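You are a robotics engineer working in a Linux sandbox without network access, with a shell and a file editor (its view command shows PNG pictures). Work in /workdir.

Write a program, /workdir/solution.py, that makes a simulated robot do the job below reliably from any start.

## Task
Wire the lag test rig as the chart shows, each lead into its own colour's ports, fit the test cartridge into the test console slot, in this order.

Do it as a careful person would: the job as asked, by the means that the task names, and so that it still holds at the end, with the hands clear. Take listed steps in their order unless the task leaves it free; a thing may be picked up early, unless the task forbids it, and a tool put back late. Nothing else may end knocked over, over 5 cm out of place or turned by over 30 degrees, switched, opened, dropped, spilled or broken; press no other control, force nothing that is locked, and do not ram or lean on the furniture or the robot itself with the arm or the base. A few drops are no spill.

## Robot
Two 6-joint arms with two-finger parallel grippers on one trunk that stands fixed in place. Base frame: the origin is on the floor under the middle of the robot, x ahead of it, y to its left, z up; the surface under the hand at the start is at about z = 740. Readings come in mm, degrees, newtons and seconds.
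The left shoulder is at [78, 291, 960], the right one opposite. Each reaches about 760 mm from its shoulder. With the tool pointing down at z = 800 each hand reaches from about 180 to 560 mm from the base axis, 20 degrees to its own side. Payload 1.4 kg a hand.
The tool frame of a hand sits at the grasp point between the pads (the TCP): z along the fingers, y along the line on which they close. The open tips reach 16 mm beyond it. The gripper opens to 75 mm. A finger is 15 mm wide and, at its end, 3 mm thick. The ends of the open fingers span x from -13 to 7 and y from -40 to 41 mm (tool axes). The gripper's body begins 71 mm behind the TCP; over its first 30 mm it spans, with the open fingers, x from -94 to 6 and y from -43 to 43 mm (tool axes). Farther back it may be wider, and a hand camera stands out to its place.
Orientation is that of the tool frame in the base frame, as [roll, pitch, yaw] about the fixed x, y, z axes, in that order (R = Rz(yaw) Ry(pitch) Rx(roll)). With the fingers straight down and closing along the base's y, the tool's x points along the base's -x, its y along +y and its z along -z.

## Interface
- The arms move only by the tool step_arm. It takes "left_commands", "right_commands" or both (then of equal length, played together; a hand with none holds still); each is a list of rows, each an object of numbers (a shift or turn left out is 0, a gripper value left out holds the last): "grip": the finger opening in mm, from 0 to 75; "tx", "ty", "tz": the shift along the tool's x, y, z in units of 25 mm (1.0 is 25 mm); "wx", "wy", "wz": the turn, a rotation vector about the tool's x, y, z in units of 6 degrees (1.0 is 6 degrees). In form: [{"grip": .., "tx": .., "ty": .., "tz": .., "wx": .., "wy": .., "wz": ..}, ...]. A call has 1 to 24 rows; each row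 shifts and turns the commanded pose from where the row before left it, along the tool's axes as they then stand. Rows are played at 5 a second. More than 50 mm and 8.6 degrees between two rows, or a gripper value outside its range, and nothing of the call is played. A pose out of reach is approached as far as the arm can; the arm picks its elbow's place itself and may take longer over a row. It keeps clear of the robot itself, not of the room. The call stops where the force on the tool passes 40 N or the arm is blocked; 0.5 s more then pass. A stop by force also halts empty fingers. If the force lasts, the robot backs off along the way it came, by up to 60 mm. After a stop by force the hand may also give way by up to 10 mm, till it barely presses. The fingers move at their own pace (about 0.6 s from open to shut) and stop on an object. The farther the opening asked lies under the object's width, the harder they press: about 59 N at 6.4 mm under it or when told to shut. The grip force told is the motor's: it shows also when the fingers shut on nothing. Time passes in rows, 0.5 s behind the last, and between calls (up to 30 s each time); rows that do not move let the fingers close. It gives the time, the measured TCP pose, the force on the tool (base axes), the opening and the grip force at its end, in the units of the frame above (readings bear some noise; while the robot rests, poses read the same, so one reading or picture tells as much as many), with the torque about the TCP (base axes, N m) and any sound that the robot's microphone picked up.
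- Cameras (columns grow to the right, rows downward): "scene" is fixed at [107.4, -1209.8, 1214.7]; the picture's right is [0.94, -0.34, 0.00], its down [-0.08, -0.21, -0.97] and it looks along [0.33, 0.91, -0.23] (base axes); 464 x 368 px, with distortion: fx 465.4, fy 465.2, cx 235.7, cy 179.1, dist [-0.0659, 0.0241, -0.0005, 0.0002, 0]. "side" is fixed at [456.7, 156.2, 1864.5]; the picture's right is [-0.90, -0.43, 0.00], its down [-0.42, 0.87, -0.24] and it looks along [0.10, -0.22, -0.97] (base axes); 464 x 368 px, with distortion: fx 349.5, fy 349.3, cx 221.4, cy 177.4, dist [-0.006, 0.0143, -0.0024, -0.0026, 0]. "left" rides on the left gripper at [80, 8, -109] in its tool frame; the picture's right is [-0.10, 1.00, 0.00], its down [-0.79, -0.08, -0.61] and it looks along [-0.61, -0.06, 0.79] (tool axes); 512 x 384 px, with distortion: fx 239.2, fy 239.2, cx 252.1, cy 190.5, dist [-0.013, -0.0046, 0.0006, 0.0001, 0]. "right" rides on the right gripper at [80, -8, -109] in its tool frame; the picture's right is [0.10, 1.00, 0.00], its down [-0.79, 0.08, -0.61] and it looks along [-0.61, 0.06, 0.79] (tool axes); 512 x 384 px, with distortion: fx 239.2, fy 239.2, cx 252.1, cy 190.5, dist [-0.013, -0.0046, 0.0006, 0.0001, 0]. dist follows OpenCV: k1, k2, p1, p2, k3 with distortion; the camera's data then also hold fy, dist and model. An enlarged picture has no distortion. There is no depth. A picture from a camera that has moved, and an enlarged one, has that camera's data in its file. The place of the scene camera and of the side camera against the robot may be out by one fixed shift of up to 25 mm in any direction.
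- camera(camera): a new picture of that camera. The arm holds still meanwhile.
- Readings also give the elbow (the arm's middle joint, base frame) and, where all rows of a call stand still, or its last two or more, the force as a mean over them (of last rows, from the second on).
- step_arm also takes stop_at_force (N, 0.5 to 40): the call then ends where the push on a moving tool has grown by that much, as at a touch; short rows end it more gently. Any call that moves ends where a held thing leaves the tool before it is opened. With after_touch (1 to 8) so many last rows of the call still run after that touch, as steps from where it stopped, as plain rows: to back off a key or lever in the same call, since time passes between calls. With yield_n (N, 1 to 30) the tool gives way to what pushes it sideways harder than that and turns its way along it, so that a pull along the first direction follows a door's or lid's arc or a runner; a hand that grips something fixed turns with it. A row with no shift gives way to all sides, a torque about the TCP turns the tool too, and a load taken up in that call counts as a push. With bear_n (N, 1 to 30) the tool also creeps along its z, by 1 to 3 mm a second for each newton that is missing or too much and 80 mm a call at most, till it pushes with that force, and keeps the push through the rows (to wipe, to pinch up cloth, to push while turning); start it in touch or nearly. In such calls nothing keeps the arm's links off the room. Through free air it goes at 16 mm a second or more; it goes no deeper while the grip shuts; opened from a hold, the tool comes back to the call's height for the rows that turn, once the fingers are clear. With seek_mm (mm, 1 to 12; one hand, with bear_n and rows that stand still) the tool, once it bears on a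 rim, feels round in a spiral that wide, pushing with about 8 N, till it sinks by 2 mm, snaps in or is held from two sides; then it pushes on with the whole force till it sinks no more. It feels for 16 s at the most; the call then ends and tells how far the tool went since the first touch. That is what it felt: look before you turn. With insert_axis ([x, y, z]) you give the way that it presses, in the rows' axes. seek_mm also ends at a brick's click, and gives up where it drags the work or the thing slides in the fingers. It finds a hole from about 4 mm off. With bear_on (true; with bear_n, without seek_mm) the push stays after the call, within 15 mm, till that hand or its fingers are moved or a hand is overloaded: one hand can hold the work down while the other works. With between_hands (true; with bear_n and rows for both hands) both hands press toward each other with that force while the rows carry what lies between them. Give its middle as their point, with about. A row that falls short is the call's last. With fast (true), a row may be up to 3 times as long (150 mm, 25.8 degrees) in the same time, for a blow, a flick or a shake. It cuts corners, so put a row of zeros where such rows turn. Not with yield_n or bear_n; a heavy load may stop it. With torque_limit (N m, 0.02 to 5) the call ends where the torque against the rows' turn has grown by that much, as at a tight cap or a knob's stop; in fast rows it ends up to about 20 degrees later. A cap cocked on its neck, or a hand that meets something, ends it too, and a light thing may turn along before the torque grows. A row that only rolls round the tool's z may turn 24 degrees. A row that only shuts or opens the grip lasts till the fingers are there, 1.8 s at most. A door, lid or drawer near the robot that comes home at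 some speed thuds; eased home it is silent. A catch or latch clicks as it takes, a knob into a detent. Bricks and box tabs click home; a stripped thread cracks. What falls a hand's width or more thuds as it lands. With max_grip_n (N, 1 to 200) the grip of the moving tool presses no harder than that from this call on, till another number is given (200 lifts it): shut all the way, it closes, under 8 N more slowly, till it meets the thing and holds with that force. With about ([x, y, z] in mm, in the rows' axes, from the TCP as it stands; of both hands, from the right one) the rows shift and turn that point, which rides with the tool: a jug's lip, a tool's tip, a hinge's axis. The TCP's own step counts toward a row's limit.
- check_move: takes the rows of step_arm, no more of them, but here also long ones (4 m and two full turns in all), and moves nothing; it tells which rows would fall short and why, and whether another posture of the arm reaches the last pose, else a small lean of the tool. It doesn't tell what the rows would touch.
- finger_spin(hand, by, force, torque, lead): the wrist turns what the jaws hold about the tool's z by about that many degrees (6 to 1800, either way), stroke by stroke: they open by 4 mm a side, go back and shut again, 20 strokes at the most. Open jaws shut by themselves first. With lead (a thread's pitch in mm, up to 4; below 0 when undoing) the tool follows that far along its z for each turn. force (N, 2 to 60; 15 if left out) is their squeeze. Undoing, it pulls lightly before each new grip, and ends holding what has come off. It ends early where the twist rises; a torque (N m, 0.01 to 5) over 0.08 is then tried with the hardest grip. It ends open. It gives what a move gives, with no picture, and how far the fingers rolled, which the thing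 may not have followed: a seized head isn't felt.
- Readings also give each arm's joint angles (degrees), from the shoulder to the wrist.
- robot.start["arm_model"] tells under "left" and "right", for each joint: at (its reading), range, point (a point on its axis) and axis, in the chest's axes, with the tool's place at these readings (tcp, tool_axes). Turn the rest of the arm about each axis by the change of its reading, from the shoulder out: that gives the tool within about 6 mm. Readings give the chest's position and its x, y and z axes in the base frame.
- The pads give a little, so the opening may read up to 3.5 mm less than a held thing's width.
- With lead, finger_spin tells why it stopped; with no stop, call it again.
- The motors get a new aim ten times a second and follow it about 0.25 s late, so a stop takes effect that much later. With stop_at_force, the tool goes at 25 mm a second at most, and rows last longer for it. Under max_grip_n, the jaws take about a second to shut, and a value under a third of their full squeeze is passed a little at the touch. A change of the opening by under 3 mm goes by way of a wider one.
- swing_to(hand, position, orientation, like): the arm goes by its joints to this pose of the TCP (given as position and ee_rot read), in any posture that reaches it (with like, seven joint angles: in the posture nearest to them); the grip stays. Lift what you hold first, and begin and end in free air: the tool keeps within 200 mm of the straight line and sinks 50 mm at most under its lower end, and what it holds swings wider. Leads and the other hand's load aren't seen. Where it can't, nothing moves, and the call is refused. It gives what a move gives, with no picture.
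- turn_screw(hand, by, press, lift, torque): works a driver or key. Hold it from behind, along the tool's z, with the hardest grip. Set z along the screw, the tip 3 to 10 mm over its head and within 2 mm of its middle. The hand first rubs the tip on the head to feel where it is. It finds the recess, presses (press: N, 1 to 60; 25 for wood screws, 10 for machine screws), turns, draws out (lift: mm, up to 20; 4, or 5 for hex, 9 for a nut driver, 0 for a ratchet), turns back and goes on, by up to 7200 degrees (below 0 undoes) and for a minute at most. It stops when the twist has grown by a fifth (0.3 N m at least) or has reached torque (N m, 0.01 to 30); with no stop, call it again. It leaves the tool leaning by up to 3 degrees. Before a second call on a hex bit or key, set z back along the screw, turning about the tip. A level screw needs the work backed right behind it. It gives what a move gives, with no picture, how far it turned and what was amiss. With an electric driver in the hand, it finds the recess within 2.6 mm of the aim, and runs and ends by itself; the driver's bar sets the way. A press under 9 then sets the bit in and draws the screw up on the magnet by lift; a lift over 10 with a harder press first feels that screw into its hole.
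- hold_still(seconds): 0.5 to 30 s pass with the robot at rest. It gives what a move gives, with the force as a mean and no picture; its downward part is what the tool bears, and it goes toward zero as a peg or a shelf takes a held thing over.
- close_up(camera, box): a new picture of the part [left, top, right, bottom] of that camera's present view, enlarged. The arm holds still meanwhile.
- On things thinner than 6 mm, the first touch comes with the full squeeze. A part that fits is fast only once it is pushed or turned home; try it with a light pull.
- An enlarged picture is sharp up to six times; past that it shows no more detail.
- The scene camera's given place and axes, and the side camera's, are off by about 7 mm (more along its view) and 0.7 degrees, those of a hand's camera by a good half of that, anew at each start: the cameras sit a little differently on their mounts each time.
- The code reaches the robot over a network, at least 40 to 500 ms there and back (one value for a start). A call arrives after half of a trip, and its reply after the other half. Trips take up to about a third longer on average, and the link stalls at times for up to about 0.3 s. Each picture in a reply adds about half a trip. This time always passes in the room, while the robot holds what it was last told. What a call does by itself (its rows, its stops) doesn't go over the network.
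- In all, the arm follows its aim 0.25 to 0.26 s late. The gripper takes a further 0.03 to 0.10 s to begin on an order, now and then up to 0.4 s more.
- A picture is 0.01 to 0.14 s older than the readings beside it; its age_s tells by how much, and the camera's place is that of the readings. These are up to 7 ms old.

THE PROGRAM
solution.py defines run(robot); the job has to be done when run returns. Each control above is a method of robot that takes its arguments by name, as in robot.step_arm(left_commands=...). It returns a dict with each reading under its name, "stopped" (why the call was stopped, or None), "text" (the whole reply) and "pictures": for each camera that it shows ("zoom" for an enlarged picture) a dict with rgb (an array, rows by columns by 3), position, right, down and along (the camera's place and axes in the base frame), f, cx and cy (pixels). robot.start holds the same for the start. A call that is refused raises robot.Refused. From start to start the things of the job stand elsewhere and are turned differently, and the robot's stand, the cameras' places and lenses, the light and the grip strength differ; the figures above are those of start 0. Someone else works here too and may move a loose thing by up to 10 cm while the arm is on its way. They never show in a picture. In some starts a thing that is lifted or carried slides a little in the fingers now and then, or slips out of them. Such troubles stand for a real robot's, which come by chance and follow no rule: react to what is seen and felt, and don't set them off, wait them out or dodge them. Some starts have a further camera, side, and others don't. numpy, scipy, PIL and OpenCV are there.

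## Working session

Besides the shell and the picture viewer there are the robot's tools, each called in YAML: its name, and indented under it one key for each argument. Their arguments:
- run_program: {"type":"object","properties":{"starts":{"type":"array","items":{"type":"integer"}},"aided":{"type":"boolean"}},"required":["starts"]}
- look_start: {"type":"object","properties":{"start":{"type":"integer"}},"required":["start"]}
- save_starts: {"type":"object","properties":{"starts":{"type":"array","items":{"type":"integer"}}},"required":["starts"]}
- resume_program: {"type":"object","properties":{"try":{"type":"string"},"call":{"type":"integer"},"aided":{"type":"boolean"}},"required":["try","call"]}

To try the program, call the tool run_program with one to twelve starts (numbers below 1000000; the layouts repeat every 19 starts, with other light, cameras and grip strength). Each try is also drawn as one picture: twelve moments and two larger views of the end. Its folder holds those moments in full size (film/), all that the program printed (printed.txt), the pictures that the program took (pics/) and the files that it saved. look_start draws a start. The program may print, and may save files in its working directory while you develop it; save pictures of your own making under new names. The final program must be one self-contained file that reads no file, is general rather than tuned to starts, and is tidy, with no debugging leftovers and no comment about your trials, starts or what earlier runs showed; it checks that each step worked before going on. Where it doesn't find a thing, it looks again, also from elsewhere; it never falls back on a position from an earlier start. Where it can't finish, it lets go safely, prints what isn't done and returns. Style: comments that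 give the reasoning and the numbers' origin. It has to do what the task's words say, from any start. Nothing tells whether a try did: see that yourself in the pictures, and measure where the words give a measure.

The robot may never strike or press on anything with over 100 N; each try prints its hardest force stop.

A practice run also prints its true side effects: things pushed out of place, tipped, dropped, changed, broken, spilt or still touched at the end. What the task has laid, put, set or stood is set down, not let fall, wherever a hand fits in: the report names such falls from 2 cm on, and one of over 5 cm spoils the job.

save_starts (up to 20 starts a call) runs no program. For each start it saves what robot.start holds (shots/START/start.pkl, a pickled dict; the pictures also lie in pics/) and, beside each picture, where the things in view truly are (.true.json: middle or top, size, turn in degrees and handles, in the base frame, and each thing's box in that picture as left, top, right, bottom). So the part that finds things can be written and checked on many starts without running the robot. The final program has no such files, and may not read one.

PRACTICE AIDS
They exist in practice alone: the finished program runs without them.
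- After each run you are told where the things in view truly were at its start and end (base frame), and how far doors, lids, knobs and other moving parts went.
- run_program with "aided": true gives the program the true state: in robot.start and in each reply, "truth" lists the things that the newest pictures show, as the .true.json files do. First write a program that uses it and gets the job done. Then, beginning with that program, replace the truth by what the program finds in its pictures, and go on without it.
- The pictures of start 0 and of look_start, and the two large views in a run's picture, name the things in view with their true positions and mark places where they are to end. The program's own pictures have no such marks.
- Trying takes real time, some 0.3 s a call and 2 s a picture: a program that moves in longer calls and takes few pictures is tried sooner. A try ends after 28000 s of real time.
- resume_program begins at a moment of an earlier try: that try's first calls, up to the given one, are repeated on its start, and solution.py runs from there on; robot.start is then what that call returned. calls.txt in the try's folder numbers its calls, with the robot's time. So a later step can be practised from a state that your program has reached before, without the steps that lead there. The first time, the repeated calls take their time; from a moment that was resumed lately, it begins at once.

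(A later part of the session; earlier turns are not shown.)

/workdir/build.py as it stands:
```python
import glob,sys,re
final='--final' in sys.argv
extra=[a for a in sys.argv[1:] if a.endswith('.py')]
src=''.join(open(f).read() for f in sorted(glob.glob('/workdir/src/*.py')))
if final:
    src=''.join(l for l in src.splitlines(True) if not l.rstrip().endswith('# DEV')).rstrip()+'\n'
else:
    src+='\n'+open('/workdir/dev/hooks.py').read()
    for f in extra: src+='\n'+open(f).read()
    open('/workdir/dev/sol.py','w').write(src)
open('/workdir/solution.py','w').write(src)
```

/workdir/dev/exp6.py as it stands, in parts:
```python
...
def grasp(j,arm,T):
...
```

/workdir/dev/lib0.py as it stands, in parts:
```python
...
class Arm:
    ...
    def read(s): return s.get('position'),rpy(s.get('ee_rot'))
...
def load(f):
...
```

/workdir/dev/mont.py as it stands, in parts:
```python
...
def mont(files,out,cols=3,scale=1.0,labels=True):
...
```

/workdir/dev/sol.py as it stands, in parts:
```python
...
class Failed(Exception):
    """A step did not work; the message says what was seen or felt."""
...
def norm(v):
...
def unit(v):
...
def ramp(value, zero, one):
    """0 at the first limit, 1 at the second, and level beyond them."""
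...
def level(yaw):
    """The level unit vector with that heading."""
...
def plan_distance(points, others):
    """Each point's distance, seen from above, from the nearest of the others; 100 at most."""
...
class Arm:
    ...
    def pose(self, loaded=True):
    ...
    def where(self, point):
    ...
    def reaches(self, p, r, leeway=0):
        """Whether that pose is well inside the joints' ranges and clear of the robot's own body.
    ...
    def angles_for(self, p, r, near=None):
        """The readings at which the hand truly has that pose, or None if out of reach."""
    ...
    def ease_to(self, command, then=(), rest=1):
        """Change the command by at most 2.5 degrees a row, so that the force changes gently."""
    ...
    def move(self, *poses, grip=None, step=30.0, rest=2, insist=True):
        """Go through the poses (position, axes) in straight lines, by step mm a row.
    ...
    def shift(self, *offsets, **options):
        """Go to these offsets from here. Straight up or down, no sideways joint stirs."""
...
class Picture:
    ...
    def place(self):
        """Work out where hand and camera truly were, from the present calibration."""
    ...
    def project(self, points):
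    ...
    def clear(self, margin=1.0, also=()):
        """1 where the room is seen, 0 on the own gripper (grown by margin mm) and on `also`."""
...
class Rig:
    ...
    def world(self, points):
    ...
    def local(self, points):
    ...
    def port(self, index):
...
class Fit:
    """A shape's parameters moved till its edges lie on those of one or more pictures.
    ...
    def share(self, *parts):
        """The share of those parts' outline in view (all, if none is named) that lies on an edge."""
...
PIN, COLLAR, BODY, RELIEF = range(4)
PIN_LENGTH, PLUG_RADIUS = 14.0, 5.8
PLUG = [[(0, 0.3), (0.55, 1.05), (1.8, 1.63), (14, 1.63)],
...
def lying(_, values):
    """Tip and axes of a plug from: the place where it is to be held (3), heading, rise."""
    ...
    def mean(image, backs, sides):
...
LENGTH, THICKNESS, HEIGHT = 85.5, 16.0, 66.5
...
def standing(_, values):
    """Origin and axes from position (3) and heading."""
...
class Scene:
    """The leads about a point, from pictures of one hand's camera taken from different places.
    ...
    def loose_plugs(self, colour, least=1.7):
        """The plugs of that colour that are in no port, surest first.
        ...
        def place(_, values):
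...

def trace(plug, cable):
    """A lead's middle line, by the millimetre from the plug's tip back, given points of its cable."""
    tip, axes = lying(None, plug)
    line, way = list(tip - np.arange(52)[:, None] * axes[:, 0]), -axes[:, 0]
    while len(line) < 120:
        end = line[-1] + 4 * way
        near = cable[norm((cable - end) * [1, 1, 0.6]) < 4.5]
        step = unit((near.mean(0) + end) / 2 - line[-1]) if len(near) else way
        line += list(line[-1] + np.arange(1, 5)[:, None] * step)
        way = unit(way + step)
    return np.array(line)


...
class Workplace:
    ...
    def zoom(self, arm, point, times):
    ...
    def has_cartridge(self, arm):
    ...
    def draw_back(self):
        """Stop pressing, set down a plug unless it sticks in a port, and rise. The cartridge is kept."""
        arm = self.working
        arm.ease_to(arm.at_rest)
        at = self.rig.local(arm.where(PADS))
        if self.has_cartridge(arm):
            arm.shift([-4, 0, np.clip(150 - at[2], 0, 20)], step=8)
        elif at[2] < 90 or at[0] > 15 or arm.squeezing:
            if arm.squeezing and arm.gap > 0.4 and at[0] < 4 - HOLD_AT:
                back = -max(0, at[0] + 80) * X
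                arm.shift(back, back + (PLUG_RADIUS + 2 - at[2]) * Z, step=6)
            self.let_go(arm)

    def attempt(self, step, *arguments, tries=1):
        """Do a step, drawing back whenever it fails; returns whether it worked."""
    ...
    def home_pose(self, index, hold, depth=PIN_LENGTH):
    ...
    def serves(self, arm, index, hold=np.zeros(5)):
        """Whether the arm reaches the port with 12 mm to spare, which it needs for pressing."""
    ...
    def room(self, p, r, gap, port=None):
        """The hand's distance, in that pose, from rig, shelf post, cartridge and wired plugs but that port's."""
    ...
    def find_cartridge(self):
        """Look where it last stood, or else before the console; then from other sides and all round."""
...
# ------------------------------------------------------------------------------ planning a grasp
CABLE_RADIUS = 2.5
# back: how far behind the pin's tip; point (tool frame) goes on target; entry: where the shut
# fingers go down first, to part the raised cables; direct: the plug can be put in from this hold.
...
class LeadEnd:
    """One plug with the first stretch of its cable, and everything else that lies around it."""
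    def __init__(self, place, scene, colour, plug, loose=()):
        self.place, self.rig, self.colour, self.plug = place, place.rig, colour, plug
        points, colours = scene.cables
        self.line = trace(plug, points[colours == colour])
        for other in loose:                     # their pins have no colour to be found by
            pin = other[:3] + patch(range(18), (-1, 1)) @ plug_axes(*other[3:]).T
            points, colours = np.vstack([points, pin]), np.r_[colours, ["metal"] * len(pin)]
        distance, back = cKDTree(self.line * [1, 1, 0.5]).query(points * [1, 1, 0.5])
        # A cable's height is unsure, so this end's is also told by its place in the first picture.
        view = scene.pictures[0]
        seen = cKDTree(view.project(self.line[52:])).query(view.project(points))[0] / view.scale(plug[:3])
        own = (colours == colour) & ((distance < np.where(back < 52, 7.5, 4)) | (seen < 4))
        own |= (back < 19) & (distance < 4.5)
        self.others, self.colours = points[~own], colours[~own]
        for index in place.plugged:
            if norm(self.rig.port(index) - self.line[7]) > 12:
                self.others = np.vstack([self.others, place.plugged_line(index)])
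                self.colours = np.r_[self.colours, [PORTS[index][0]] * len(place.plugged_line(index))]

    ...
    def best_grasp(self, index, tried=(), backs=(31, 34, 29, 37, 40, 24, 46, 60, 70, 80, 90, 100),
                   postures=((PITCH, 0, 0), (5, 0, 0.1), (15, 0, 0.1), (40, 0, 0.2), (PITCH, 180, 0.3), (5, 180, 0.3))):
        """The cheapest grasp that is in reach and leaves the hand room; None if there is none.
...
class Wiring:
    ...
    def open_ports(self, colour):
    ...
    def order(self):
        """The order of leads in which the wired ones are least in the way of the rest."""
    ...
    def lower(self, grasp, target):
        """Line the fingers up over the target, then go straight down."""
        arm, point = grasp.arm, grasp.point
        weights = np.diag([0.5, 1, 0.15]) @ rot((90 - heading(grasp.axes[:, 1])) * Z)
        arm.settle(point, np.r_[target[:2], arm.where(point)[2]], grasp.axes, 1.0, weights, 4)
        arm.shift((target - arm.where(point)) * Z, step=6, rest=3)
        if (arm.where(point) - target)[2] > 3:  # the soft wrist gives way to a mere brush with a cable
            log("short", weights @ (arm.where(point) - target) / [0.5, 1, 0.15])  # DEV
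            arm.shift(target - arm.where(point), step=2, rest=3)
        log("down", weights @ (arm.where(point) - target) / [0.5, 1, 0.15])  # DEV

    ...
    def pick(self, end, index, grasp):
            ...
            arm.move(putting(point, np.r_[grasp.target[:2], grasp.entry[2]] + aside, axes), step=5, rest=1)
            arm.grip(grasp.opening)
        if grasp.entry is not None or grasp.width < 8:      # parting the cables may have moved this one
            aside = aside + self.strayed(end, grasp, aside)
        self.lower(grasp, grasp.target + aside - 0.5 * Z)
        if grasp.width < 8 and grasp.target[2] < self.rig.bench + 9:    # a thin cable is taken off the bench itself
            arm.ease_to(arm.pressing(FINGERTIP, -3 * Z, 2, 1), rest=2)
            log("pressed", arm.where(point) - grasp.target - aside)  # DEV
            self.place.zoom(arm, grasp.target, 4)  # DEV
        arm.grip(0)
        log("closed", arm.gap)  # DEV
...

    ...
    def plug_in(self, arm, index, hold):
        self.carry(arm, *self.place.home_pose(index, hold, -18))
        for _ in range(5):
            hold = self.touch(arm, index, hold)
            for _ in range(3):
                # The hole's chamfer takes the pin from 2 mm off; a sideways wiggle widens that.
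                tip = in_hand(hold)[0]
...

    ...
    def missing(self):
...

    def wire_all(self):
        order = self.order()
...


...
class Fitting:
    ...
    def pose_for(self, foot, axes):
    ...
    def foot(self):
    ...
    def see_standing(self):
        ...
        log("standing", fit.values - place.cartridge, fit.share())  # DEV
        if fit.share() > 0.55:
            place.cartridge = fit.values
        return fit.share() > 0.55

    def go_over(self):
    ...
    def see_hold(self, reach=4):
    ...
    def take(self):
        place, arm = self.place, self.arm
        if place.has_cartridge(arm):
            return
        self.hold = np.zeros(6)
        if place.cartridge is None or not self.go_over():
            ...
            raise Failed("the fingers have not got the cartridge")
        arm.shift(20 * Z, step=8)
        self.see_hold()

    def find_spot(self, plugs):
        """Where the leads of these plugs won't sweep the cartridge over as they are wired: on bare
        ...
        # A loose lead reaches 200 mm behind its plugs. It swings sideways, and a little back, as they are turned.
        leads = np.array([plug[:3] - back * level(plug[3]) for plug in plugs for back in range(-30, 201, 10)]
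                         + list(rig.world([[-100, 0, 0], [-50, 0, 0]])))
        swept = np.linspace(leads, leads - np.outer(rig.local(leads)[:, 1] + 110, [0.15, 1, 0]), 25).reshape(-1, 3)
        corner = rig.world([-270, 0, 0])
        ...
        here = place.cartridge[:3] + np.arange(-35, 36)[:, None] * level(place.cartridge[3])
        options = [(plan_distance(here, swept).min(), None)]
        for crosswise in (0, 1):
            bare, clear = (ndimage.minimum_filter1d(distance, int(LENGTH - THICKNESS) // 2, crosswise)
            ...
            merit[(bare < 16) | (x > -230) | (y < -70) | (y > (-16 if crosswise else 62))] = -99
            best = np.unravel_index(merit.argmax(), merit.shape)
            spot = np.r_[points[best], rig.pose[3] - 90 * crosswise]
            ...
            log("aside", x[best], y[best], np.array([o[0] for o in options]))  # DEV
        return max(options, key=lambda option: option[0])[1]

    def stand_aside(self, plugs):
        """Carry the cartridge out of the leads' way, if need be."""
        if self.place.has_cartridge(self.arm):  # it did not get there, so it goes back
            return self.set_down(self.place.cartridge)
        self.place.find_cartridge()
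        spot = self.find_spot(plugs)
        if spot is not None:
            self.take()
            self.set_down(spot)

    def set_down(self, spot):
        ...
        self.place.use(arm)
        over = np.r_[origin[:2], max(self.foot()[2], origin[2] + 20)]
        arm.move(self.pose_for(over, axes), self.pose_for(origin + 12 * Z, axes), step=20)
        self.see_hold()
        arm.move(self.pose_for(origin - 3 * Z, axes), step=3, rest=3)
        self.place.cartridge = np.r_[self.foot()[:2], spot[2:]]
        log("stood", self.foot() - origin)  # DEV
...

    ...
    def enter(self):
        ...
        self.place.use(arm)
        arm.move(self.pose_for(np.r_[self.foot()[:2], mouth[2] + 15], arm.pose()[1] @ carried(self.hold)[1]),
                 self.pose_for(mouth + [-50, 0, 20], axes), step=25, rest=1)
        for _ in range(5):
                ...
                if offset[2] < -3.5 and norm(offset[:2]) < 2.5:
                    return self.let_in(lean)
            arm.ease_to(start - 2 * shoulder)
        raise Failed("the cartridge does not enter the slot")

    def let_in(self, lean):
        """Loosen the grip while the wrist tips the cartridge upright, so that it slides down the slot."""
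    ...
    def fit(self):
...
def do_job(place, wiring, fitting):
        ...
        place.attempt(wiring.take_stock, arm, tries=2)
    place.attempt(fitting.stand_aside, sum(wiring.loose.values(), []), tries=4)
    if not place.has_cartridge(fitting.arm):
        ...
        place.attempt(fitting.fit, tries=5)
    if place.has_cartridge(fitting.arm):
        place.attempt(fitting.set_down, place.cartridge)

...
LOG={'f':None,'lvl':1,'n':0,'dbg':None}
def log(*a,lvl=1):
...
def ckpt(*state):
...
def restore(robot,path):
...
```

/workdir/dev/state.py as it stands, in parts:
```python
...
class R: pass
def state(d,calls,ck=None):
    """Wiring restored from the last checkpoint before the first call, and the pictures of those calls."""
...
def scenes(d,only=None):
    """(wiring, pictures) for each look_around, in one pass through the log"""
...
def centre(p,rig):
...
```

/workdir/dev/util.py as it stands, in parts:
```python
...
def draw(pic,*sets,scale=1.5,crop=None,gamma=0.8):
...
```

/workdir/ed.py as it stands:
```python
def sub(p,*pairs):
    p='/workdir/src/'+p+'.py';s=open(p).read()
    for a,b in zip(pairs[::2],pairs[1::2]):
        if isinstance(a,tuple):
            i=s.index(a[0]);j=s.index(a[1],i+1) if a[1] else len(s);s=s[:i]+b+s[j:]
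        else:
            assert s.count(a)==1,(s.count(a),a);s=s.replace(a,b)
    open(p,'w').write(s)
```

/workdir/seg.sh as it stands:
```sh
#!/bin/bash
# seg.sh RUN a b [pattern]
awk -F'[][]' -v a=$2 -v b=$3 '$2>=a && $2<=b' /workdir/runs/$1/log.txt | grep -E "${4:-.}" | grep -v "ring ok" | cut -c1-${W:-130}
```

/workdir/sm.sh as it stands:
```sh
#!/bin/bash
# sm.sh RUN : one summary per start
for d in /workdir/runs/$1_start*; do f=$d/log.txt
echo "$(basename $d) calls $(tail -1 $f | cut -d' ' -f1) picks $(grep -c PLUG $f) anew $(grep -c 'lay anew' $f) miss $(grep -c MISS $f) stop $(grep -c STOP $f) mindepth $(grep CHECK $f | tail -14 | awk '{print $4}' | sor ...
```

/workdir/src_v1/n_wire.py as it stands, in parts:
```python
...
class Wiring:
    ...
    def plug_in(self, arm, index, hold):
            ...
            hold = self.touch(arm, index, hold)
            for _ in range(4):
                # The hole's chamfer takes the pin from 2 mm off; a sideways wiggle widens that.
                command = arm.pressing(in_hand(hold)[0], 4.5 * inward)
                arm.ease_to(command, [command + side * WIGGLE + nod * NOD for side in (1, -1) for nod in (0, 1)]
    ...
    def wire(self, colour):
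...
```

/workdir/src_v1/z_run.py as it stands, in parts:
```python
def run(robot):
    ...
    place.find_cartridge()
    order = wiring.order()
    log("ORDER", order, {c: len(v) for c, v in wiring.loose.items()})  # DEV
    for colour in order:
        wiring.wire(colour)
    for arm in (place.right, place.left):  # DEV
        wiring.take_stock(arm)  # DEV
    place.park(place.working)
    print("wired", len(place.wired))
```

```bash
cd /workdir; W=90 ./sm.sh 024 | cut -c1-190; grep -E "PLUG yellow|errors" runs/024_start54/log.txt | head -7 | cut -c1-200; grep -E "errors" runs/023_start54/log.txt | cut -c1-200; cd dev; cat > t46.py <<'EOF'
from state import *
for D in sorted(glob.glob('/workdir/runs/02[034]_start*')):
    d=D.split('/')[-1];cks=sorted(int(x.split('_')[-1][:-4]) for x in glob.glob(D+'/ck_*.pkl'))
    if not cks: continue
    r=R();r.start=pickle.load(open(D+'/log.pkl','rb'))[2];w=restore(r,f'{D}/ck_{cks[0]}.pkl')[0];j=w.place
    if d in('024_start54',):
        for i in (0,1):
            q=j.left.angles_for(*j.home_pose(i,np.zeros(5),26),np.array([0,30,95,40,90,0.]));print(q,j.serves(j.left,i),j.room(*j.home_pose(i,np.zeros(5)),12),w.rig.local(j.cartridge[:3]))
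EOF
python3 t46.py; cd ..; W=150 ./seg.sh 024_start54 40 60 "aside|cartridge|stood"
```

```text
024_start40 calls [664] picks 19 anew 5 miss 2 stop 0 mindepth 12.99 | 
024_start42 calls [566] picks 16 anew 1 miss 0 stop 0 mindepth 13.32 | [219] black plug GONE 
024_start47 calls [731] picks 20 anew 6 miss 6 stop 0 mindepth 13.36 | 
024_start48 calls [647] picks 18 anew 4 miss 2 stop 0 mindepth 12.31 | 
024_start49 calls [772] picks 20 anew 5 miss 9 stop 0 mindepth 12.58 | [284] shut beside purple lead 
024_start50 calls [679] picks 18 anew 4 miss 11 stop 0 mindepth 12.72 | 
024_start52 calls [762] picks 22 anew 8 miss 2 stop 0 mindepth 12.06 | 
024_start53 calls [694] picks 19 anew 4 miss 0 stop 1 mindepth 12.19 | [212] right arm: stopped in row 4 (right hand): fo 
024_start54 calls [1005] picks 37 anew 24 miss 1 stop 0 mindepth None | 
024_start56 calls [850] picks 27 anew 8 miss 3 stop 0 mindepth 12.77 | [347] shut beside green lead [366] shut beside green lead [386] shut beside green lead [40
024_start59 calls [670] picks 19 anew 4 miss 0 stop 0 mindepth 12.75 | [60] stand_aside cartridge does not stand where it [220] purple plug GONE 
024_start75 calls [857] picks 26 anew 8 miss 1 stop 1 mindepth 12.96 | [338] shut beside green lead [365] right arm: stopped in row 1 (right hand): fo [414] shut
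[17] errors [-0.01 -0.04  0.41  1.63 -0.55  2.12  2.51  2.73 -0.46  0.46 -0.26 -0.2   0.08 -0.02 -0.27] [500.51 395.42 737.49   0.5 ]
[38] errors [-0.26 -0.03  0.47  0.01 -0.44 -0.84  1.93  3.38 -2.16 -0.26 -0.37 -0.01 -1.6   2.71  0.15] [505.25 391.06 737.38   0.08]
[52] PLUG yellow left [ -65.61 -112.36    6.48] [ 6.78 -0.27] cost 0.0 True 31 19.6 None
[71] PLUG yellow left [ -98.63 -110.52    6.54] [-1.07 -0.04] cost 0.4 True 40 19.6 None
[90] PLUG yellow left [ -99.66 -109.1     6.82] [-0.11 -0.25] cost 0.79 True 29 19.6 None
[108] PLUG yellow left [-101.97 -108.46    6.84] [ 0.44 -0.28] cost 0.98 False 24 19.6 None
[127] PLUG yellow left [ -69.74 -157.86    6.32] [ 5.2 -0.1] cost 0.0 True 31 19.6 None
[17] errors [-0.01 -0.07  0.55  1.54 -0.54  2.16  2.25  2.8  -0.48  0.46 -0.17 -0.16  0.08 -0.02 -0.18] [500.63 395.16 737.32   0.47]
[38] errors [-0.26  0.02  0.49  0.01 -0.4  -0.87  2.17  3.47 -2.37 -0.21 -0.41 -0.03 -1.37  2.62  0.18] [504.98 390.97 737.2    0.07]
[-12.44  36.54 106.65   8.3   84.49 -10.34] True -5.134364798400222 [-83.99  30.24  -0.08]
[ -7.39  35.47 108.68   6.98  86.86  -5.85] True 5.5132221611719245 [-83.99  30.24  -0.08]
[44] cartridge [-83.99  30.24  -0.08] -8.22 0.86 0.96
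[46] aside -282.0 62.0 [25.19]
[46] aside -316.0 -16.0 [25.19]
```

```bash
cd /workdir && W=130 ./seg.sh 024_start59 50 75 "aside|cartridge|stood|standing|carried"; for s in 40 56 75; do W=130 ./seg.sh 024_start$s 57 62 "stood|standing"; done;  W=130 ./seg.sh 024_start75 320 450 "PLUG|strayed|closed|short|FAILED|lift|pressed"; W=130 ./seg.sh 024_start53 190 213 "PLUG|strayed|closed|short|FAILED|lift|pressed|push|feel"; cd dev; python3 t24.py 024_start53 209 212 | cut -c1-170;  python3 t24.py 024_start75 362 365 | cut -c1-170; cd ..; W=130 ./seg.sh 024_start56 330 470 "PLUG|strayed|closed|short|lift"
```

```text
[54] carried [ 0.14 -0.36 -0.17 -0.35 -0.17 -0.03] 0.88 [0.34 0.16 0.86 0.15 0.26 0.2 ]
[56] carried [ 0.1  -0.24  0.06 -0.14 -0.16  0.06] 0.91 [0.33 0.15 0.86 0.14 0.24 0.17]
[57] stood [-1.48 -0.7   1.96]
[60] standing [-0.08 -0.87 -0.16 -0.1 ] 0.51
[60] FAILED stand_aside the cartridge does not stand where it was put
[68] cartridge [-315.24  -18.01    0.05] -90.01 0.52 0.99
[70] aside -282.0 60.0 [42.16  4.36]
[70] aside -262.0 -18.0 [42.16  4.36  0.19]
[58] stood [-1.22  0.91 -0.31]
[61] standing [-1.02  0.12 -0.23  0.3 ] 0.55
[59] stood [-0.33  1.25 -0.15]
[62] standing [-0.57  1.25 -0.25 -0.49] 0.87
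[57] stood [ 1.15  1.63 12.31]
[60] standing [ 0.38 -0.42 -0.49  0.14] 0.84
[324] PLUG green right [ -94.06 -372.9     6.58] [-5.64 -1.31] cost 0.74 True 29 19.6 8.0
[333] strayed 0.0 0.0
[336] short [2.02 2.62 5.59]
[338] closed 0.0
[338] FAILED next_plug the fingers have shut beside the green lead, or on more than it
[347] PLUG green right [ -97.44 -393.29    6.53] [-47.5    0.01] cost 1.77 False 90 13.0 2.0
[357] strayed -6.0 0.51
[361] short [0.83 1.2  6.09]
[363] pressed [1.67 0.02 4.89]
[365] FAILED next_plug right arm: stopped in row 1 (right hand): the force on the tool passed its limit at 40 N (the readings are 
[377] PLUG green left [-109.7  -404.7     6.52] [-48.49   0.6 ] cost 2.04 False 24 19.6 None
[385] closed 9.9
[385] lift [0. 0. 0.] 45.41
[399] PLUG green left [ -81.97 -363.7     7.19] [-11.05  -6.81] cost 1.77 False 24 19.6 0.0
[411] strayed 0.0 0.0
[414] closed 0.0
[414] FAILED next_plug the fingers have shut beside the green lead, or on more than it
[423] PLUG green left [ -84.82 -376.03    6.7 ] [-18.77  -5.58] cost 4.1 True 40 19.6 4.0
[430] short [ 1.62 -1.59  3.91]
[434] strayed -3.0 0.79
[438] closed 10.1
[438] lift [-3.75  7.61  0.  ] 44.43
[440] FAILED next_plug another lead has come up with the plug
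[190] push 8 [ 7.98 -0.33  0.78] 
[191] push 11 [13.13 -0.27  0.86] snap
[200] PLUG black right [-214.36 -622.17    5.15] [24.7  -1.35] cost 1.56 False 60 13.0 6.0
[209] strayed -9.5 0.87
[212] FAILED next_plug right arm: stopped in row 4 (right hand): the force on the tool passed its limit at 40 N (the readings are 
209 clos None [0 0 0 0 0 0] cmd [0.04] [0 0 0 0 0 0 0]  
210 step 323.1 [ 12.7  25.3 129.4  21.   90.2 -13.7] cmd [ 12.06  25.97 128.82  20.7   90.45 -14.21] [-1.8  1.2  2.1]  
211 step 324.1 [ 12.7  25.2 129.4  20.7  90.6 -13.7] cmd [ 12.41  25.31 129.21  20.78  90.72 -13.7 ] [ 0.5  1.5 -1.3]  
212 step 325.4 [ 12.8  26.  129.6  19.7  90.5 -13.6] cmd [ 12.4   28.2  130.1   18.2   90.19 -13.7 ] [-0.1 -0.4  2.3] stopped in row 4 (right hand): the force on the tool
362 step 586.1 [34.9 54.8 74.4 49.4 94.9 83.3] cmd [35.01 56.88 75.71 47.67 95.   83.15] [-3.7 -2.2  7. ]  
363 step 587.4 [34.9 54.9 74.4 49.4 95.1 83.3] cmd [34.92 58.03 75.97 48.08 95.48 83.28] [-1.1 -1.1  9.7]  
364 clos None [0 0 0 0 0 0] cmd [0.111] [0 0 0 0 0 0 0]  
365 step 588.6 [34.8 55.1 74.3 49.4 94.9 83.2] cmd [34.92 58.03 75.97 48.08 95.48 83.28] [0.3 0.1 0.7] stopped in row 1 (right hand): the force on the tool passed its lim
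[333] PLUG green right [ -90.61 -373.67    4.17] [-8.15 -4.73] cost 0.78 True 29 19.6 6.0
[342] strayed 0.0 0.0
[345] short [1.75 1.24 5.76]
[347] closed 0.0
[356] PLUG green right [-100.05 -396.24    6.33] [-51.27   0.14] cost 1.59 False 90 21.0 None
[360] strayed 7.5 0.77
[366] closed 0.0
[375] PLUG green left [-100.11 -396.48    6.48] [-51.32   0.23] cost 1.96 False 100 21.0 None
[380] strayed 8.5 0.74
[386] closed 0.0
[396] PLUG green right [-100.19 -396.47    6.6 ] [-51.25   0.25] cost 2.29 False 90 21.0 None
[400] strayed 6.5 0.78
[403] closed 0.0
[412] PLUG green right [-100.12 -396.57    6.67] [-50.95  -0.06] cost 2.66 False 100 21.0 None
[416] strayed 5.0 0.81
[420] closed 0.0
[429] PLUG green left [-100.18 -396.14    6.37] [-51.81   0.96] cost 3.24 False 100 21.0 0.0
[438] strayed 0.5 0.69
[442] closed 2.2
[442] lift [-6.02 48.    0.  ] 46.2
[457] PLUG red left [-149.12 -413.95    6.9 ] [16.1  -1.81] cost 0.0 True 31 19.6 None
[465] closed 10.0
[465] lift [0. 0. 0.] 44.6
```

```bash
cd /workdir && python3 dev/pk.py 4 0.7 024_56:329,335,342,352,360,365,380,385 024_75:324,333,357,364 024_53:196,202,209 024_59:60
```

```text
(no output)
```

View /workdir/tmp/a.png

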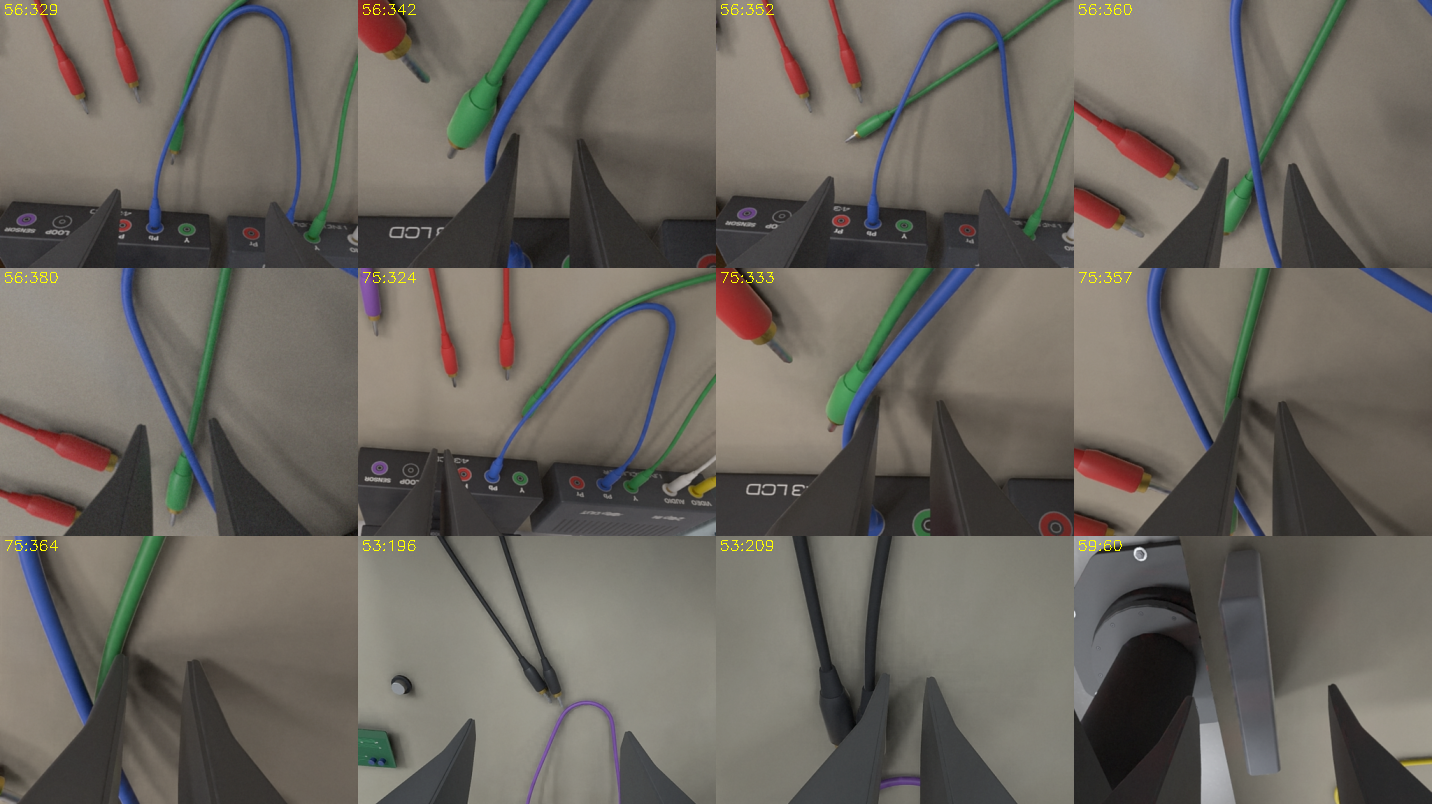

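```bash
cd /workdir/dev; python3 t24.py 024_start75 55 59 | cut -c1-170; python3 t24.py 024_start56 56 59 | cut -c1-170; python3 t24.py 024_start59 55 57 | cut -c1-170; grep -h stood ../runs/02[034]_*/log.txt | awk '{print $NF}' | tr -d ']' | sort -n | tr '\n' ' '; python3 pk.py 4 0.7 024_75:54,56,60 024_56:58
```

```text
55 step 95.3 [-22.6  14.6 130.4  35.2  87.5 -19.5] cmd [-22.86  15.57 130.87  34.84  87.08 -19.58] [ 2.5 -0.4  3.3]  
56 clos None [0 0 0 0 0 0] cmd [0.105] [0 0 0 0 0 0 0]  
57 step 98.1 [-22.5  14.8 130.4  34.9  87.5 -19.5] cmd [-22.37  18.08 132.18  31.13  87.   -19.08] [-2.9 -0.6 17. ]  
58 step 99.4 [-22.4  17.6 131.4  32.2  87.5 -19.4] cmd [-22.37  18.08 132.18  31.13  87.   -19.08] [1.1 0.2 1.8]  
59 step 101.7 [-22.5  11.7 127.8  41.1  87.5 -19.5] cmd [-22.44  10.72 126.96  41.36  87.65 -19.33] [-1.7 -0.7 -2.9]  
56 clos None [0 0 0 0 0 0] cmd [0.111] [0 0 0 0 0 0 0]  
57 step 94.9 [  2.1  -3.8 151.2  34.   87.  -85.1] cmd [  2.72  -3.25 151.86  33.11  86.71 -84.43] [1.1 1.7 1.4]  
58 clos None [0 0 0 0 0 0] cmd [0.105] [0 0 0 0 0 0 0]  
59 step 97.3 [  2.5  -0.7 152.2  29.8  87.  -84.7] cmd [  3.08   0.78 153.14  28.06  87.21 -83.77] [-1.3  1.7  9. ]  
55 step 108.4 [  5.6   1.1 150.   32.6  90.5 -86.8] cmd [  5.91   1.73 150.42  31.88  90.36 -86.47] [0.1 2.9 2.3]  
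56 clos None [0 0 0 0 0 0] cmd [0.093] [0 0 0 0 0 0 0]  
57 step 111.4 [  5.9   3.8 150.2  29.7  90.6 -86.3] cmd [  5.82   5.63 151.49  26.88  91.39 -86.23] [-1.2  1.9 13.1]  
-1.11 -0.56 -0.33 -0.31 -0.15 -0.14    0.55 0.66 0.68 0.85 0.92 1.13 1.26 1.36 1.44 1.44 1.96 1.98 2.09 2.74 3.05 3.33 3.47 3.51 3.55 4.18 4.97 12.31 
```

View /workdir/tmp/a.png

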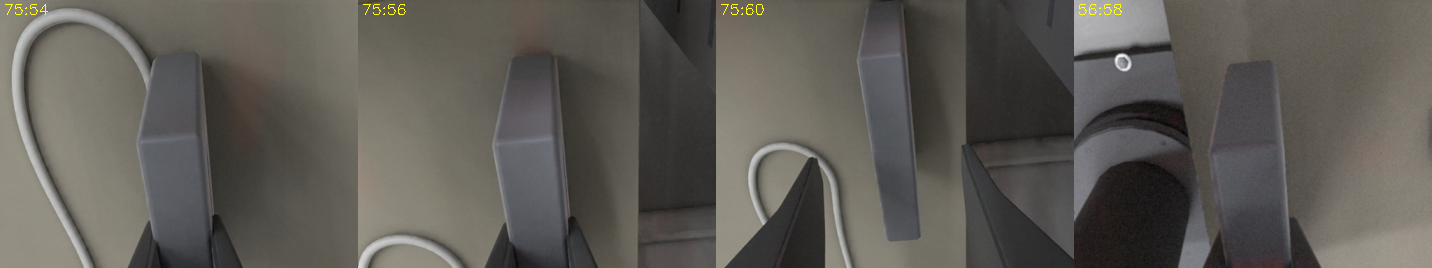

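```bash
cd /workdir/dev; cat > t47.py <<'EOF'
from state import *
import re
for D in sorted(glob.glob('/workdir/runs/02[034]_start*')):
    d=D.split('/')[-1]
    if not glob.glob(D+'/ck_*'): continue
    txt=open(D+'/log.txt').read();ms=re.findall(r'\[(\d+)\] carried \[(.*?)\] (\S+)',txt)
    st=re.findall(r'stood \[(.*?)\]',txt)
    if not ms: continue
    _,pics=state(d,[int(m[0]) for m in ms]);out=[]
    for p,m in zip(pics,ms):
        p.gap=THICKNESS;v=np.array(m[1].split(),float)
        f=max((Fit([(p,p.clear(.5))],carried_in,cartridge_outline,v+[x*z,0,z,0,0,0],[8,.4,8,.3,.3,.3],3) for x,z in((0,0),(.6,-8))),key=Fit.share)
        out.append(f'{m[0]}:({v[0]:.0f},{v[2]:.0f})>({f.values[0]:.0f},{f.values[2]:.0f}) {f.share():.2f}')
    print(d[2:3]+d[9:],st and st[0].split()[-1],' '.join(out))
EOF
timeout 500 python3 t47.py | cut -c1-200
```

```text
022 1.26 54:(-0,-2)>(1,-4) 0.92 56:(-0,-1)>(-1,-0) 0.95
023 0.92 55:(1,-1)>(1,-1) 0.86 57:(1,-1)>(1,-1) 0.87 541:(-1,-1)>(-0,-1) 0.78 544:(-1,-1)>(-1,-0) 0.90 552:(-0,-1)>(0,-2) 0.84
027 -0.56 54:(2,-1)>(3,-5) 0.92 56:(2,-1)>(2,-2) 0.90 855:(-1,-0)>(-1,-0) 0.87 858:(-2,2)>(-2,2) 0.94 867:(-2,2)>(-1,-1) 0.90 869:(-2,2)>(-1,-1) 0.72 872:(-2,2)>(-1,-1) 0.71 877:(-2,2)>(-2,-1) 0.86
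028 3.33 56:(1,3)>(1,2) 0.82 58:(1,3)>(1,2) 0.84 643:(-1,0)>(-1,2) 0.79 646:(-1,1)>(-1,2) 0.92 655:(-1,2)>(-1,2) 0.91 657:(-1,2)>(-1,2) 0.94 660:(-1,2)>(-1,2) 0.96 663:(-1,2)>(-1,2) 0.85
029 -1.11 55:(-0,-1)>(-0,-2) 0.94 57:(-0,-1)>(-0,-1) 0.89 503:(-0,0)>(1,-3) 0.87 506:(-1,0)>(-1,1) 0.86 511:(-1,1)>(-1,1) 0.88
030 1.44 54:(1,-0)>(0,3) 0.92 56:(1,0)>(0,3) 0.94 630:(1,1)>(1,2) 0.85 633:(1,0)>(1,0) 0.96 642:(2,0)>(2,0) 0.94
033 1.36 54:(2,0)>(2,1) 0.94 56:(2,1)>(2,1) 0.85 617:(1,0)>(1,0) 0.72 620:(1,0)>(1,0) 0.97 628:(1,-0)>(1,-0) 0.90
035 3.6 54:(-1,-1)>(-1,-0) 0.87 56:(-1,-1)>(-1,-0) 0.94
037 -0.33 55:(-1,1)>(0,-4) 0.91 57:(-1,1)>(-1,1) 0.79 707:(0,-1)>(0,-2) 0.91 710:(-0,0)>(-0,1) 0.96 719:(-0,1)>(-0,-2) 0.89
038 0.55 54:(-0,-1)>(0,-3) 0.87 56:(-0,-1)>(0,-3) 0.81 539:(-1,-1)>(-0,-2) 0.59 544:(-1,-1)>(-1,-0) 0.89 553:(-1,-1)>(-1,-0) 0.88
039 1.13 54:(1,-1)>(1,-3) 0.90 56:(1,-0)>(0,1) 0.85 544:(3,1)>(3,1) 0.79 547:(2,0)>(0,-4) 0.84 556:(1,-0)>(1,-4) 0.87 558:(0,-2)>(1,-4) 0.86 561:(0,-3)>(1,-4) 0.85 567:(1,-3)>(1,-4) 0.86 569:(1,-3)>(1
044 4.97 56:(-0,2)>(0,3) 0.85 58:(-0,2)>(-0,2) 0.88 591:(-4,3)>(-5,6) 0.84 594:(-5,4)>(-5,6) 0.86 603:(-5,4)>(-5,4) 0.96
341 [] 567:(0,1)>(-1,-1) 0.90 570:(-1,2)>(1,-7) 0.91
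343 1.98 57:(-2,0)>(-2,0) 0.81 59:(-2,1)>(-3,4) 0.82 624:(2,0)>(3,-2) 0.81 627:(2,1)>(2,2) 0.94 636:(2,2)>(2,2) 0.92
345 3.47 57:(4,7)>(3,10) 0.93 59:(4,7)>(3,10) 0.91 658:(-2,1)>(-3,8) 0.86 661:(-2,3)>(-2,4) 0.92 670:(-2,3)>(-2,3) 0.85
346 0.68 57:(3,5)>(3,5) 0.88 59:(3,5)>(4,3) 0.82 656:(1,-0)>(2,-0) 0.90 659:(2,-0)>(2,-2) 0.96 667:(1,-0)>(2,-3) 0.89
350 4.18 56:(-1,-2)>(-1,-2) 0.88 58:(-1,-2)>(-0,-2) 0.96 635:(-1,-0)>(-2,2) 0.68 638:(-2,0)>(-2,2) 0.96 647:(-2,0)>(-2,1) 0.90
351 2.74 57:(-0,-2)>(-1,-0) 0.93 59:(-0,-2)>(-1,-0) 0.92 701:(1,-0)>(1,-0) 0.83 704:(1,1)>(1,2) 0.95 713:(1,2)>(1,3) 0.92 715:(1,2)>(1,2) 0.96 718:(1,2)>(1,2) 0.93 726:(1,2)>(1,3) 0.90
354 3.55 54:(2,2)>(2,2) 0.94 56:(2,2)>(1,3) 0.91 658:(0,-0)>(3,-10) 0.75 661:(-0,0)>(-1,1) 0.86 670:(0,-0)>(0,-1) 0.96 672:(0,-0)>(-1,3) 0.77
355 [] 558:(2,-1)>(1,-1) 0.90 561:(1,-1)>(1,-4) 0.77
358 0.85 57:(2,4)>(4,0) 0.96 59:(2,4)>(4,-0) 0.85 516:(-1,-1)>(-2,2) 0.94 519:(-2,1)>(-2,2) 0.97 523:(-2,0)>(-2,-0) 0.89
363 3.05 54:(-0,-2)>(-0,1) 0.84 56:(-0,-2)>(-0,-0) 0.90 550:(-3,-0)>(-3,0) 0.85 553:(-3,0)>(-4,2) 0.92 562:(-3,0)>(-3,0) 0.95
440 -0.31 55:(1,-0)>(1,-0) 0.76 57:(1,-0)>(2,-1) 0.87 636:(-2,2)>(-1,1) 0.95 639:(-2,3)>(-2,4) 0.90 648:(-1,3)>(-1,3) 0.89
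442 1.44 57:(7,8)>(7,9) 0.89 59:(7,8)>(9,3) 0.92 542:(-1,1)>(-2,2) 0.91 545:(-2,1)>(-2,4) 0.95 550:(-2,2)>(-2,2) 0.93
447 3.6 55:(-1,-2)>(-1,-4) 0.90 57:(-1,-1)>(-1,-1) 0.80 703:(-1,2)>(-1,2) 0.71 706:(-1,2)>(-1,2) 0.82 715:(-1,2)>(-1,2) 0.81
448 -2.7 55:(2,-2)>(2,-2) 0.92 57:(4,-6)>(4,-7) 0.90 621:(1,-2)>(1,-1) 0.95 624:(1,-2)>(1,-3) 0.87 631:(1,-2)>(1,-1) 0.88
449 2.09 54:(2,0)>(2,2) 0.90 56:(2,1)>(2,1) 0.92 747:(-0,-1)>(0,-4) 0.93 750:(-0,-1)>(-1,0) 0.95 756:(-0,-0)>(-1,0) 0.97
450 3.51 54:(-1,0)>(-1,0) 0.91 56:(-1,0)>(-1,0) 0.95 651:(1,1)>(2,0) 0.91 654:(1,2)>(1,3) 0.95 663:(0,3)>(0,3) 0.94
452 -0.14 55:(2,-1)>(3,-3) 0.75 57:(2,-2)>(2,-6) 0.84 734:(0,0)>(-1,5) 0.93 737:(-0,1)>(-0,1) 0.91 746:(-1,1)>(-1,1) 0.90
453 0.66 56:(2,2)>(2,2) 0.94 58:(2,2)>(2,3) 0.69 638:(4,0)>(5,-2) 0.73 641:(3,-1)>(4,-3) 0.70 650:(3,-0)>(-1,4) 0.83 652:(3,0)>(0,5) 0.89 655:(3,0)>(-0,4) 0.93 664:(3,0)>(-1,4) 0.74 666:(3,0)>(-0,-1) 
456 -0.15 56:(-1,-3)>(0,-8) 0.95 58:(-1,-2)>(-1,-2) 0.87 825:(0,-0)>(2,-7) 0.95 828:(-0,-0)>(-0,-0) 0.83 834:(-0,-0)>(-0,-3) 0.85
459 1.96 54:(0,-0)>(1,-1) 0.79 56:(0,0)>(1,-4) 0.96 643:(0,1)>(0,-0) 0.95 646:(0,2)>(0,2) 0.97 654:(0,2)>(0,2) 0.93
475 12.31 54:(-1,-2)>(-1,-11) 0.86 56:(-1,-2)>(-1,-11) 0.88 829:(2,1)>(1,1) 0.96 832:(-1,-0)>(-0,-4) 0.91 841:(-1,-1)>(-0,-4) 0.87
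```

```bash
cd /workdir && cat > /tmp/e.py <<'EOF'
import sys; sys.path.insert(0,'/workdir')
from ed import sub
sub('h_scene',
('def trace(plug, cable):',''),
'''def trace(plug, cable, eye, bench):
    """A lead's middle line, by the millimetre from the plug's tip back, given points of its cable.

    Their heights are unsure, but the stiff cable starts at the plug's slope and only slowly levels
    out; so they are slid to that height along their lines of sight from the eye.
    """
    tip, axes = lying(None, plug)
    line, way = list(tip - np.arange(52)[:, None] * axes[:, 0]), -axes[:, 0]
    while len(line) < 120:
        end = np.maximum(line[-1] + 4 * way * [1, 1, 0.85], [-np.inf, -np.inf, bench + CABLE_RADIUS])
        slid = eye + (cable - eye) * (end[2] - eye[2]) / (cable[:, 2:] - eye[2])
        weights = (norm(slid - end) < 4.5) / (1 + (norm(slid - cable) / 8) ** 2)
        step = unit(end + weights @ (slid - end) / (2 * weights.sum() + 1e-6) - line[-1])
        line += list(line[-1] + np.arange(1, 5)[:, None] * step)
        way = unit(way + step)
    return np.array(line)


''')
sub('f_plug','PIN_LENGTH, PLUG_RADIUS = 14.0, 5.8','PIN_LENGTH, PLUG_RADIUS, CABLE_RADIUS = 14.0, 5.8, 2.5')
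sub('n_grasp','CABLE_RADIUS = 2.5\n','',
'''        self.line = trace(plug, points[colours == colour])
''','''        view = scene.pictures[0]
        self.line = trace(plug, points[colours == colour], view.eye, self.rig.bench)
''',
'''first picture.
        view = scene.pictures[0]
''','''first picture.
''')
sub('p_wire',
'''        """Line the fingers up over the target, then go straight down."""''','''        """Line the fingers up over the target, then go straight down, slowly at the last."""''',
'''        arm.shift((target - arm.where(point)) * Z, step=6, rest=3)
''','''        drop = (arm.where(point) - target)[2]
        arm.shift(*(min(left - drop, 0) * Z for left in (6, 4, 2, 0)), step=6, rest=3)
''',
'''            self.place.zoom(arm, grasp.target, 4)  # DEV
''','''            arm.ease_to(arm.at_rest)
            self.place.zoom(arm, grasp.target, 4)  # DEV
''',
('''    def wire_all(self):''',''),
'''    def wire(self, order):
        """One round: wire what is open, then look at all ports."""
        log("ORDER", order, [len(v) for v in self.loose.values()])  # DEV
        self.lost.clear()
        for colour in order:
            for _ in range(7):
                if self.open_ports(colour) and self.lost[colour] < 2:
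                    ckpt(self, colour)  # DEV
                    self.place.attempt(self.make_way, colour)
                    self.place.attempt(self.next_plug, colour)
        for group in (range(10, 14), range(7, 10), range(4, 7), range(4)):
            ckpt(self, None)  # DEV
            self.place.attempt(self.check, group)


''')
sub('z_run',
('''    place.attempt(fitting.stand_aside''','''    if place.has_cartridge(fitting.arm):
        place.attempt(fitting.set'''),
'''    order = wiring.order()
    for _ in range(4):
        place.attempt(fitting.stand_aside, sum(wiring.loose.values(), []), tries=4)
        if place.has_cartridge(fitting.arm):
            break
        wiring.wire(order)
        if not wiring.missing():                # the cartridge comes only after the wiring
            place.attempt(fitting.fit, tries=6)
            break
''')
sub('r_fit',
'''        if fit.share() > 0.55:
            place.cartridge = fit.values
        return fit.share() > 0.55
''','''        # Against the dark floor only half of its outline shows; that will do if it is right where expected.
        stands = fit.share() > 0.42 + 0.13 * ramp(norm(fit.values - place.cartridge), 2, 5)
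        if stands:
            place.cartridge = fit.values
        return stands
''',
'''        if place.has_cartridge(arm):
            return
        self.hold''','''        if place.has_cartridge(arm):            # after a failure: it may have slid in the fingers unseen
            self.set_down(place.cartridge)
        self.hold''',
'''        leads = np.array([plug[:3] - back * level(plug[3]) for plug in plugs for back in range(-30, 201, 10)]
                         + list(rig.world([[-100, 0, 0], [-50, 0, 0]])))
''','''        leads = np.array([plug[:3] - back * level(plug[3]) for plug in plugs for back in range(-30, 201, 10)]
                         + [rig.port(0) - 100 * X])
''',
'''        options = [(plan_distance(here, swept).min(), None)]
''','''        blocks = place.room(*place.home_pose(0, np.zeros(5), -20), 22, 0) < 2
        options = [(-50 if blocks else plan_distance(here, swept).min(), None)]
''',
('''            best = np.unravel_index(merit.argmax()''','''        return max(options'''),
'''            for row in np.argsort(-merit.max(1)):
                spot = np.r_[points[row, merit[row].argmax()], rig.pose[3] - 90 * crosswise]
                if self.arm.reaches(*self.pose_for(*standing(None, spot))):
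                    options.append((merit[row].max(), spot))
                    break
            log("aside", rig.local(spot[:3]), np.array([o[0] for o in options]))  # DEV
''',
'''        if self.place.has_cartridge(self.arm):  # it did not get there, so it goes back
            return self.set_down(self.place.cartridge)
        self.place.find_cartridge()
        spot = self.find_spot(plugs)
        if spot is not None:
''','''        if self.place.has_cartridge(self.arm):  # it did not get there, so it goes back
            return self.set_down(self.place.cartridge)
        self.place.find_cartridge()
        spot = self.find_spot(plugs) if self.rig.local(self.place.cartridge[:3])[0] > -225 else None
        if spot is not None:
''',
'''        over = np.r_[origin[:2], max(self.foot()[2], origin[2] + 20)]
        arm.move(self.pose_for(over, axes), self.pose_for(origin + 12 * Z, axes), step=20)
        self.see_hold()
        arm.move(self.pose_for(origin - 3 * Z, axes), step=3, rest=3)
''','''        over = np.r_[origin[:2], max(self.foot()[2], origin[2] + 25)]
        arm.move(self.pose_for(over, axes), self.pose_for(origin + 20 * Z, axes), step=20)
        self.see_hold()
        for height in (11, 4, -3):              # if it has slid down in the fingers, it lands early
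            arm.move(self.pose_for(origin + height * Z, axes), step=3, rest=3)
            if self.foot()[2] > origin[2] + height + 7:
                break
''',
'''        arm.shift(20 * Z, step=8)
        self.see_hold()''','''        arm.shift(25 * Z, step=8)
        self.see_hold()''',
'''mouth[2] + 15]''','''mouth[2] + 20]''',
'''mouth + [-50, 0, 20]''','''mouth + [-50, 0, 25]''',
'''        for _ in range(5):
            arm.move(self.pose_for(mouth + [3, 0, 10], axes), step=7, rest=3)
''','''        for _ in range(4):
            arm.move(self.pose_for(mouth + [0, 0, 18], axes), self.pose_for(mouth + [3, 0, 10], axes), step=7, rest=3)
''',
'''                    return self.let_in(lean)
            arm.ease_to(start - 2 * shoulder)
''','''                    return self.let_in(lean)
            arm.ease_to(start - 2 * shoulder)
            if offset[2] > 3:
                raise Failed("the cartridge lands sooner than it should")
''')
EOF
python3 /tmp/e.py && python3 build.py; grep -h "] slot" runs/02[034]_*/log.txt | sed -E 's/.*\] 0\.[0-9]+ \[([^]]*)\].*/\1/' | awk '$3<6{printf "%.0f,%.0f,%.1f  ",$1,$2,$3}'; echo; grep -h "] cartridge" runs/02[034]_*/log.txt | awk '{print $3}' | tr -d '[' | sort -n | uniq | head -8 | tr '\n' ' '
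```

```text
1,-1,-13.6  1,0,-7.6  1,-4,-2.1  2,-4,-2.1  1,-0,-12.4  1,-1,-12.1  1,0,-9.0  8,-1,3.3  9,1,3.1  1,-0,-9.7  -0,-1,-10.0  1,-1,-12.2  1,0,-7.9  0,-0,-8.8  0,2,-11.5  1,-0,-10.1  1,-0,-10.0  1,-1,-12.4  -0,-0,-8.0  1,-0,-9.5  -1,-4,-8.8  -1,-4,-9.0  -1,-4,-6.7  1,5,-1.9  0,5,-2.1  -0,2,-8.7  1,1,-8.2  -0,1,-4.5  
-315.24 -280.03 -279.98 -279.94 -279.77 -278.38 -275.38 -274.16 
```

```bash
cd /workdir && cat > /tmp/e.py <<'EOF'
import sys; sys.path.insert(0,'/workdir')
from ed import sub
sub('r_fit',' if self.rig.local(self.place.cartridge[:3])[0] > -225 else None','',
'offset[2] < -3.5 and norm(offset[:2]) < 2.5','offset[2] < -3.5 and abs(offset[0]) < 2.5 and abs(offset[1]) < -0.7 * offset[2]',
'if offset[2] > 3:','if offset[2] > 4.5:')
EOF
python3 /tmp/e.py && python3 build.py && cd dev && cat > t48.py <<'EOF'
from state import *
sol.LOG['lvl']=0
ims=[]
for d,n in zip(sys.argv[1::2],sys.argv[2::2]):
  d=d.replace('_','_start')
  for w,col,pics in scenes(d,[int(x) for x in n.split(',')]):
    j,rig=w.place,w.rig;s=Scene(j,centre(pics[0],rig),pics);L=[]
    for pl in s.loose_plugs(col)[:len(w.open_ports(col))]:
        e=LeadEnd(j,s,col,pl);g=e.best_grasp(w.open_ports(col)[0]);L.append(e.line);print(d,pics[0].n,rig.local(pl[:3]),pl[3:],g and (float(round(g.cost,2)),g.back,g.direct,float(g.opening),g.entry is not None),rig.local(e.line[100])[2].round())
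    if L: ims+=[draw(p,p.project(np.vstack(L)[::3]),crop=(p.project(np.vstack(L).mean(0)),256),scale=1) for p in pics[::2]]
mont(ims,'/workdir/tmp/a.png',6,1)
EOF
python3 t48.py 024_56 329,352,371 024_75 324,347,423 024_53 196 023_54 195 023_50 243
```

```text
024_start56 329 [ -93.33 -372.74    6.24] [-6.12 -1.8 ] (1.47, 24, False, 19.6, True) 8.0
024_start56 352 [-100.06 -396.24    6.34] [-51.31   0.21] (1.68, 29, np.True_, 19.6, True) 6.0
024_start56 371 [-100.13 -396.44    6.47] [-51.42   0.33] (1.83, 100, False, 13.0, True) 6.0
024_start75 320 [ -93.6  -372.96    6.42] [-5.71 -1.51] (0.72, 29, np.True_, 19.6, True) 8.0
024_start75 343 [ -97.47 -393.3     6.57] [-47.47  -0.05] (1.8, 90, False, 13.0, True) 7.0
024_start75 419 [ -84.81 -376.03    6.69] [-18.76  -5.58] (3.25, 31, np.True_, 19.6, True) 12.0
024_start53 196 [-214.25 -622.12    5.15] [24.7  -1.49] (1.47, 80, False, 21.0, False) 6.0
024_start53 196 [-214.35 -638.84    3.27] [36.58 -1.29] (1.2, 46, False, 18.429268292682927, True) 4.0
023_start54 195 [ -74.37 -603.71    5.86] [-23.39  -0.42] (0.41, 34, np.True_, 19.6, True) 6.0
023_start50 243 [-149.54  -30.32    7.59] [46.65 -0.64] (3.3, 40, np.True_, 19.6, True) 8.0
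```

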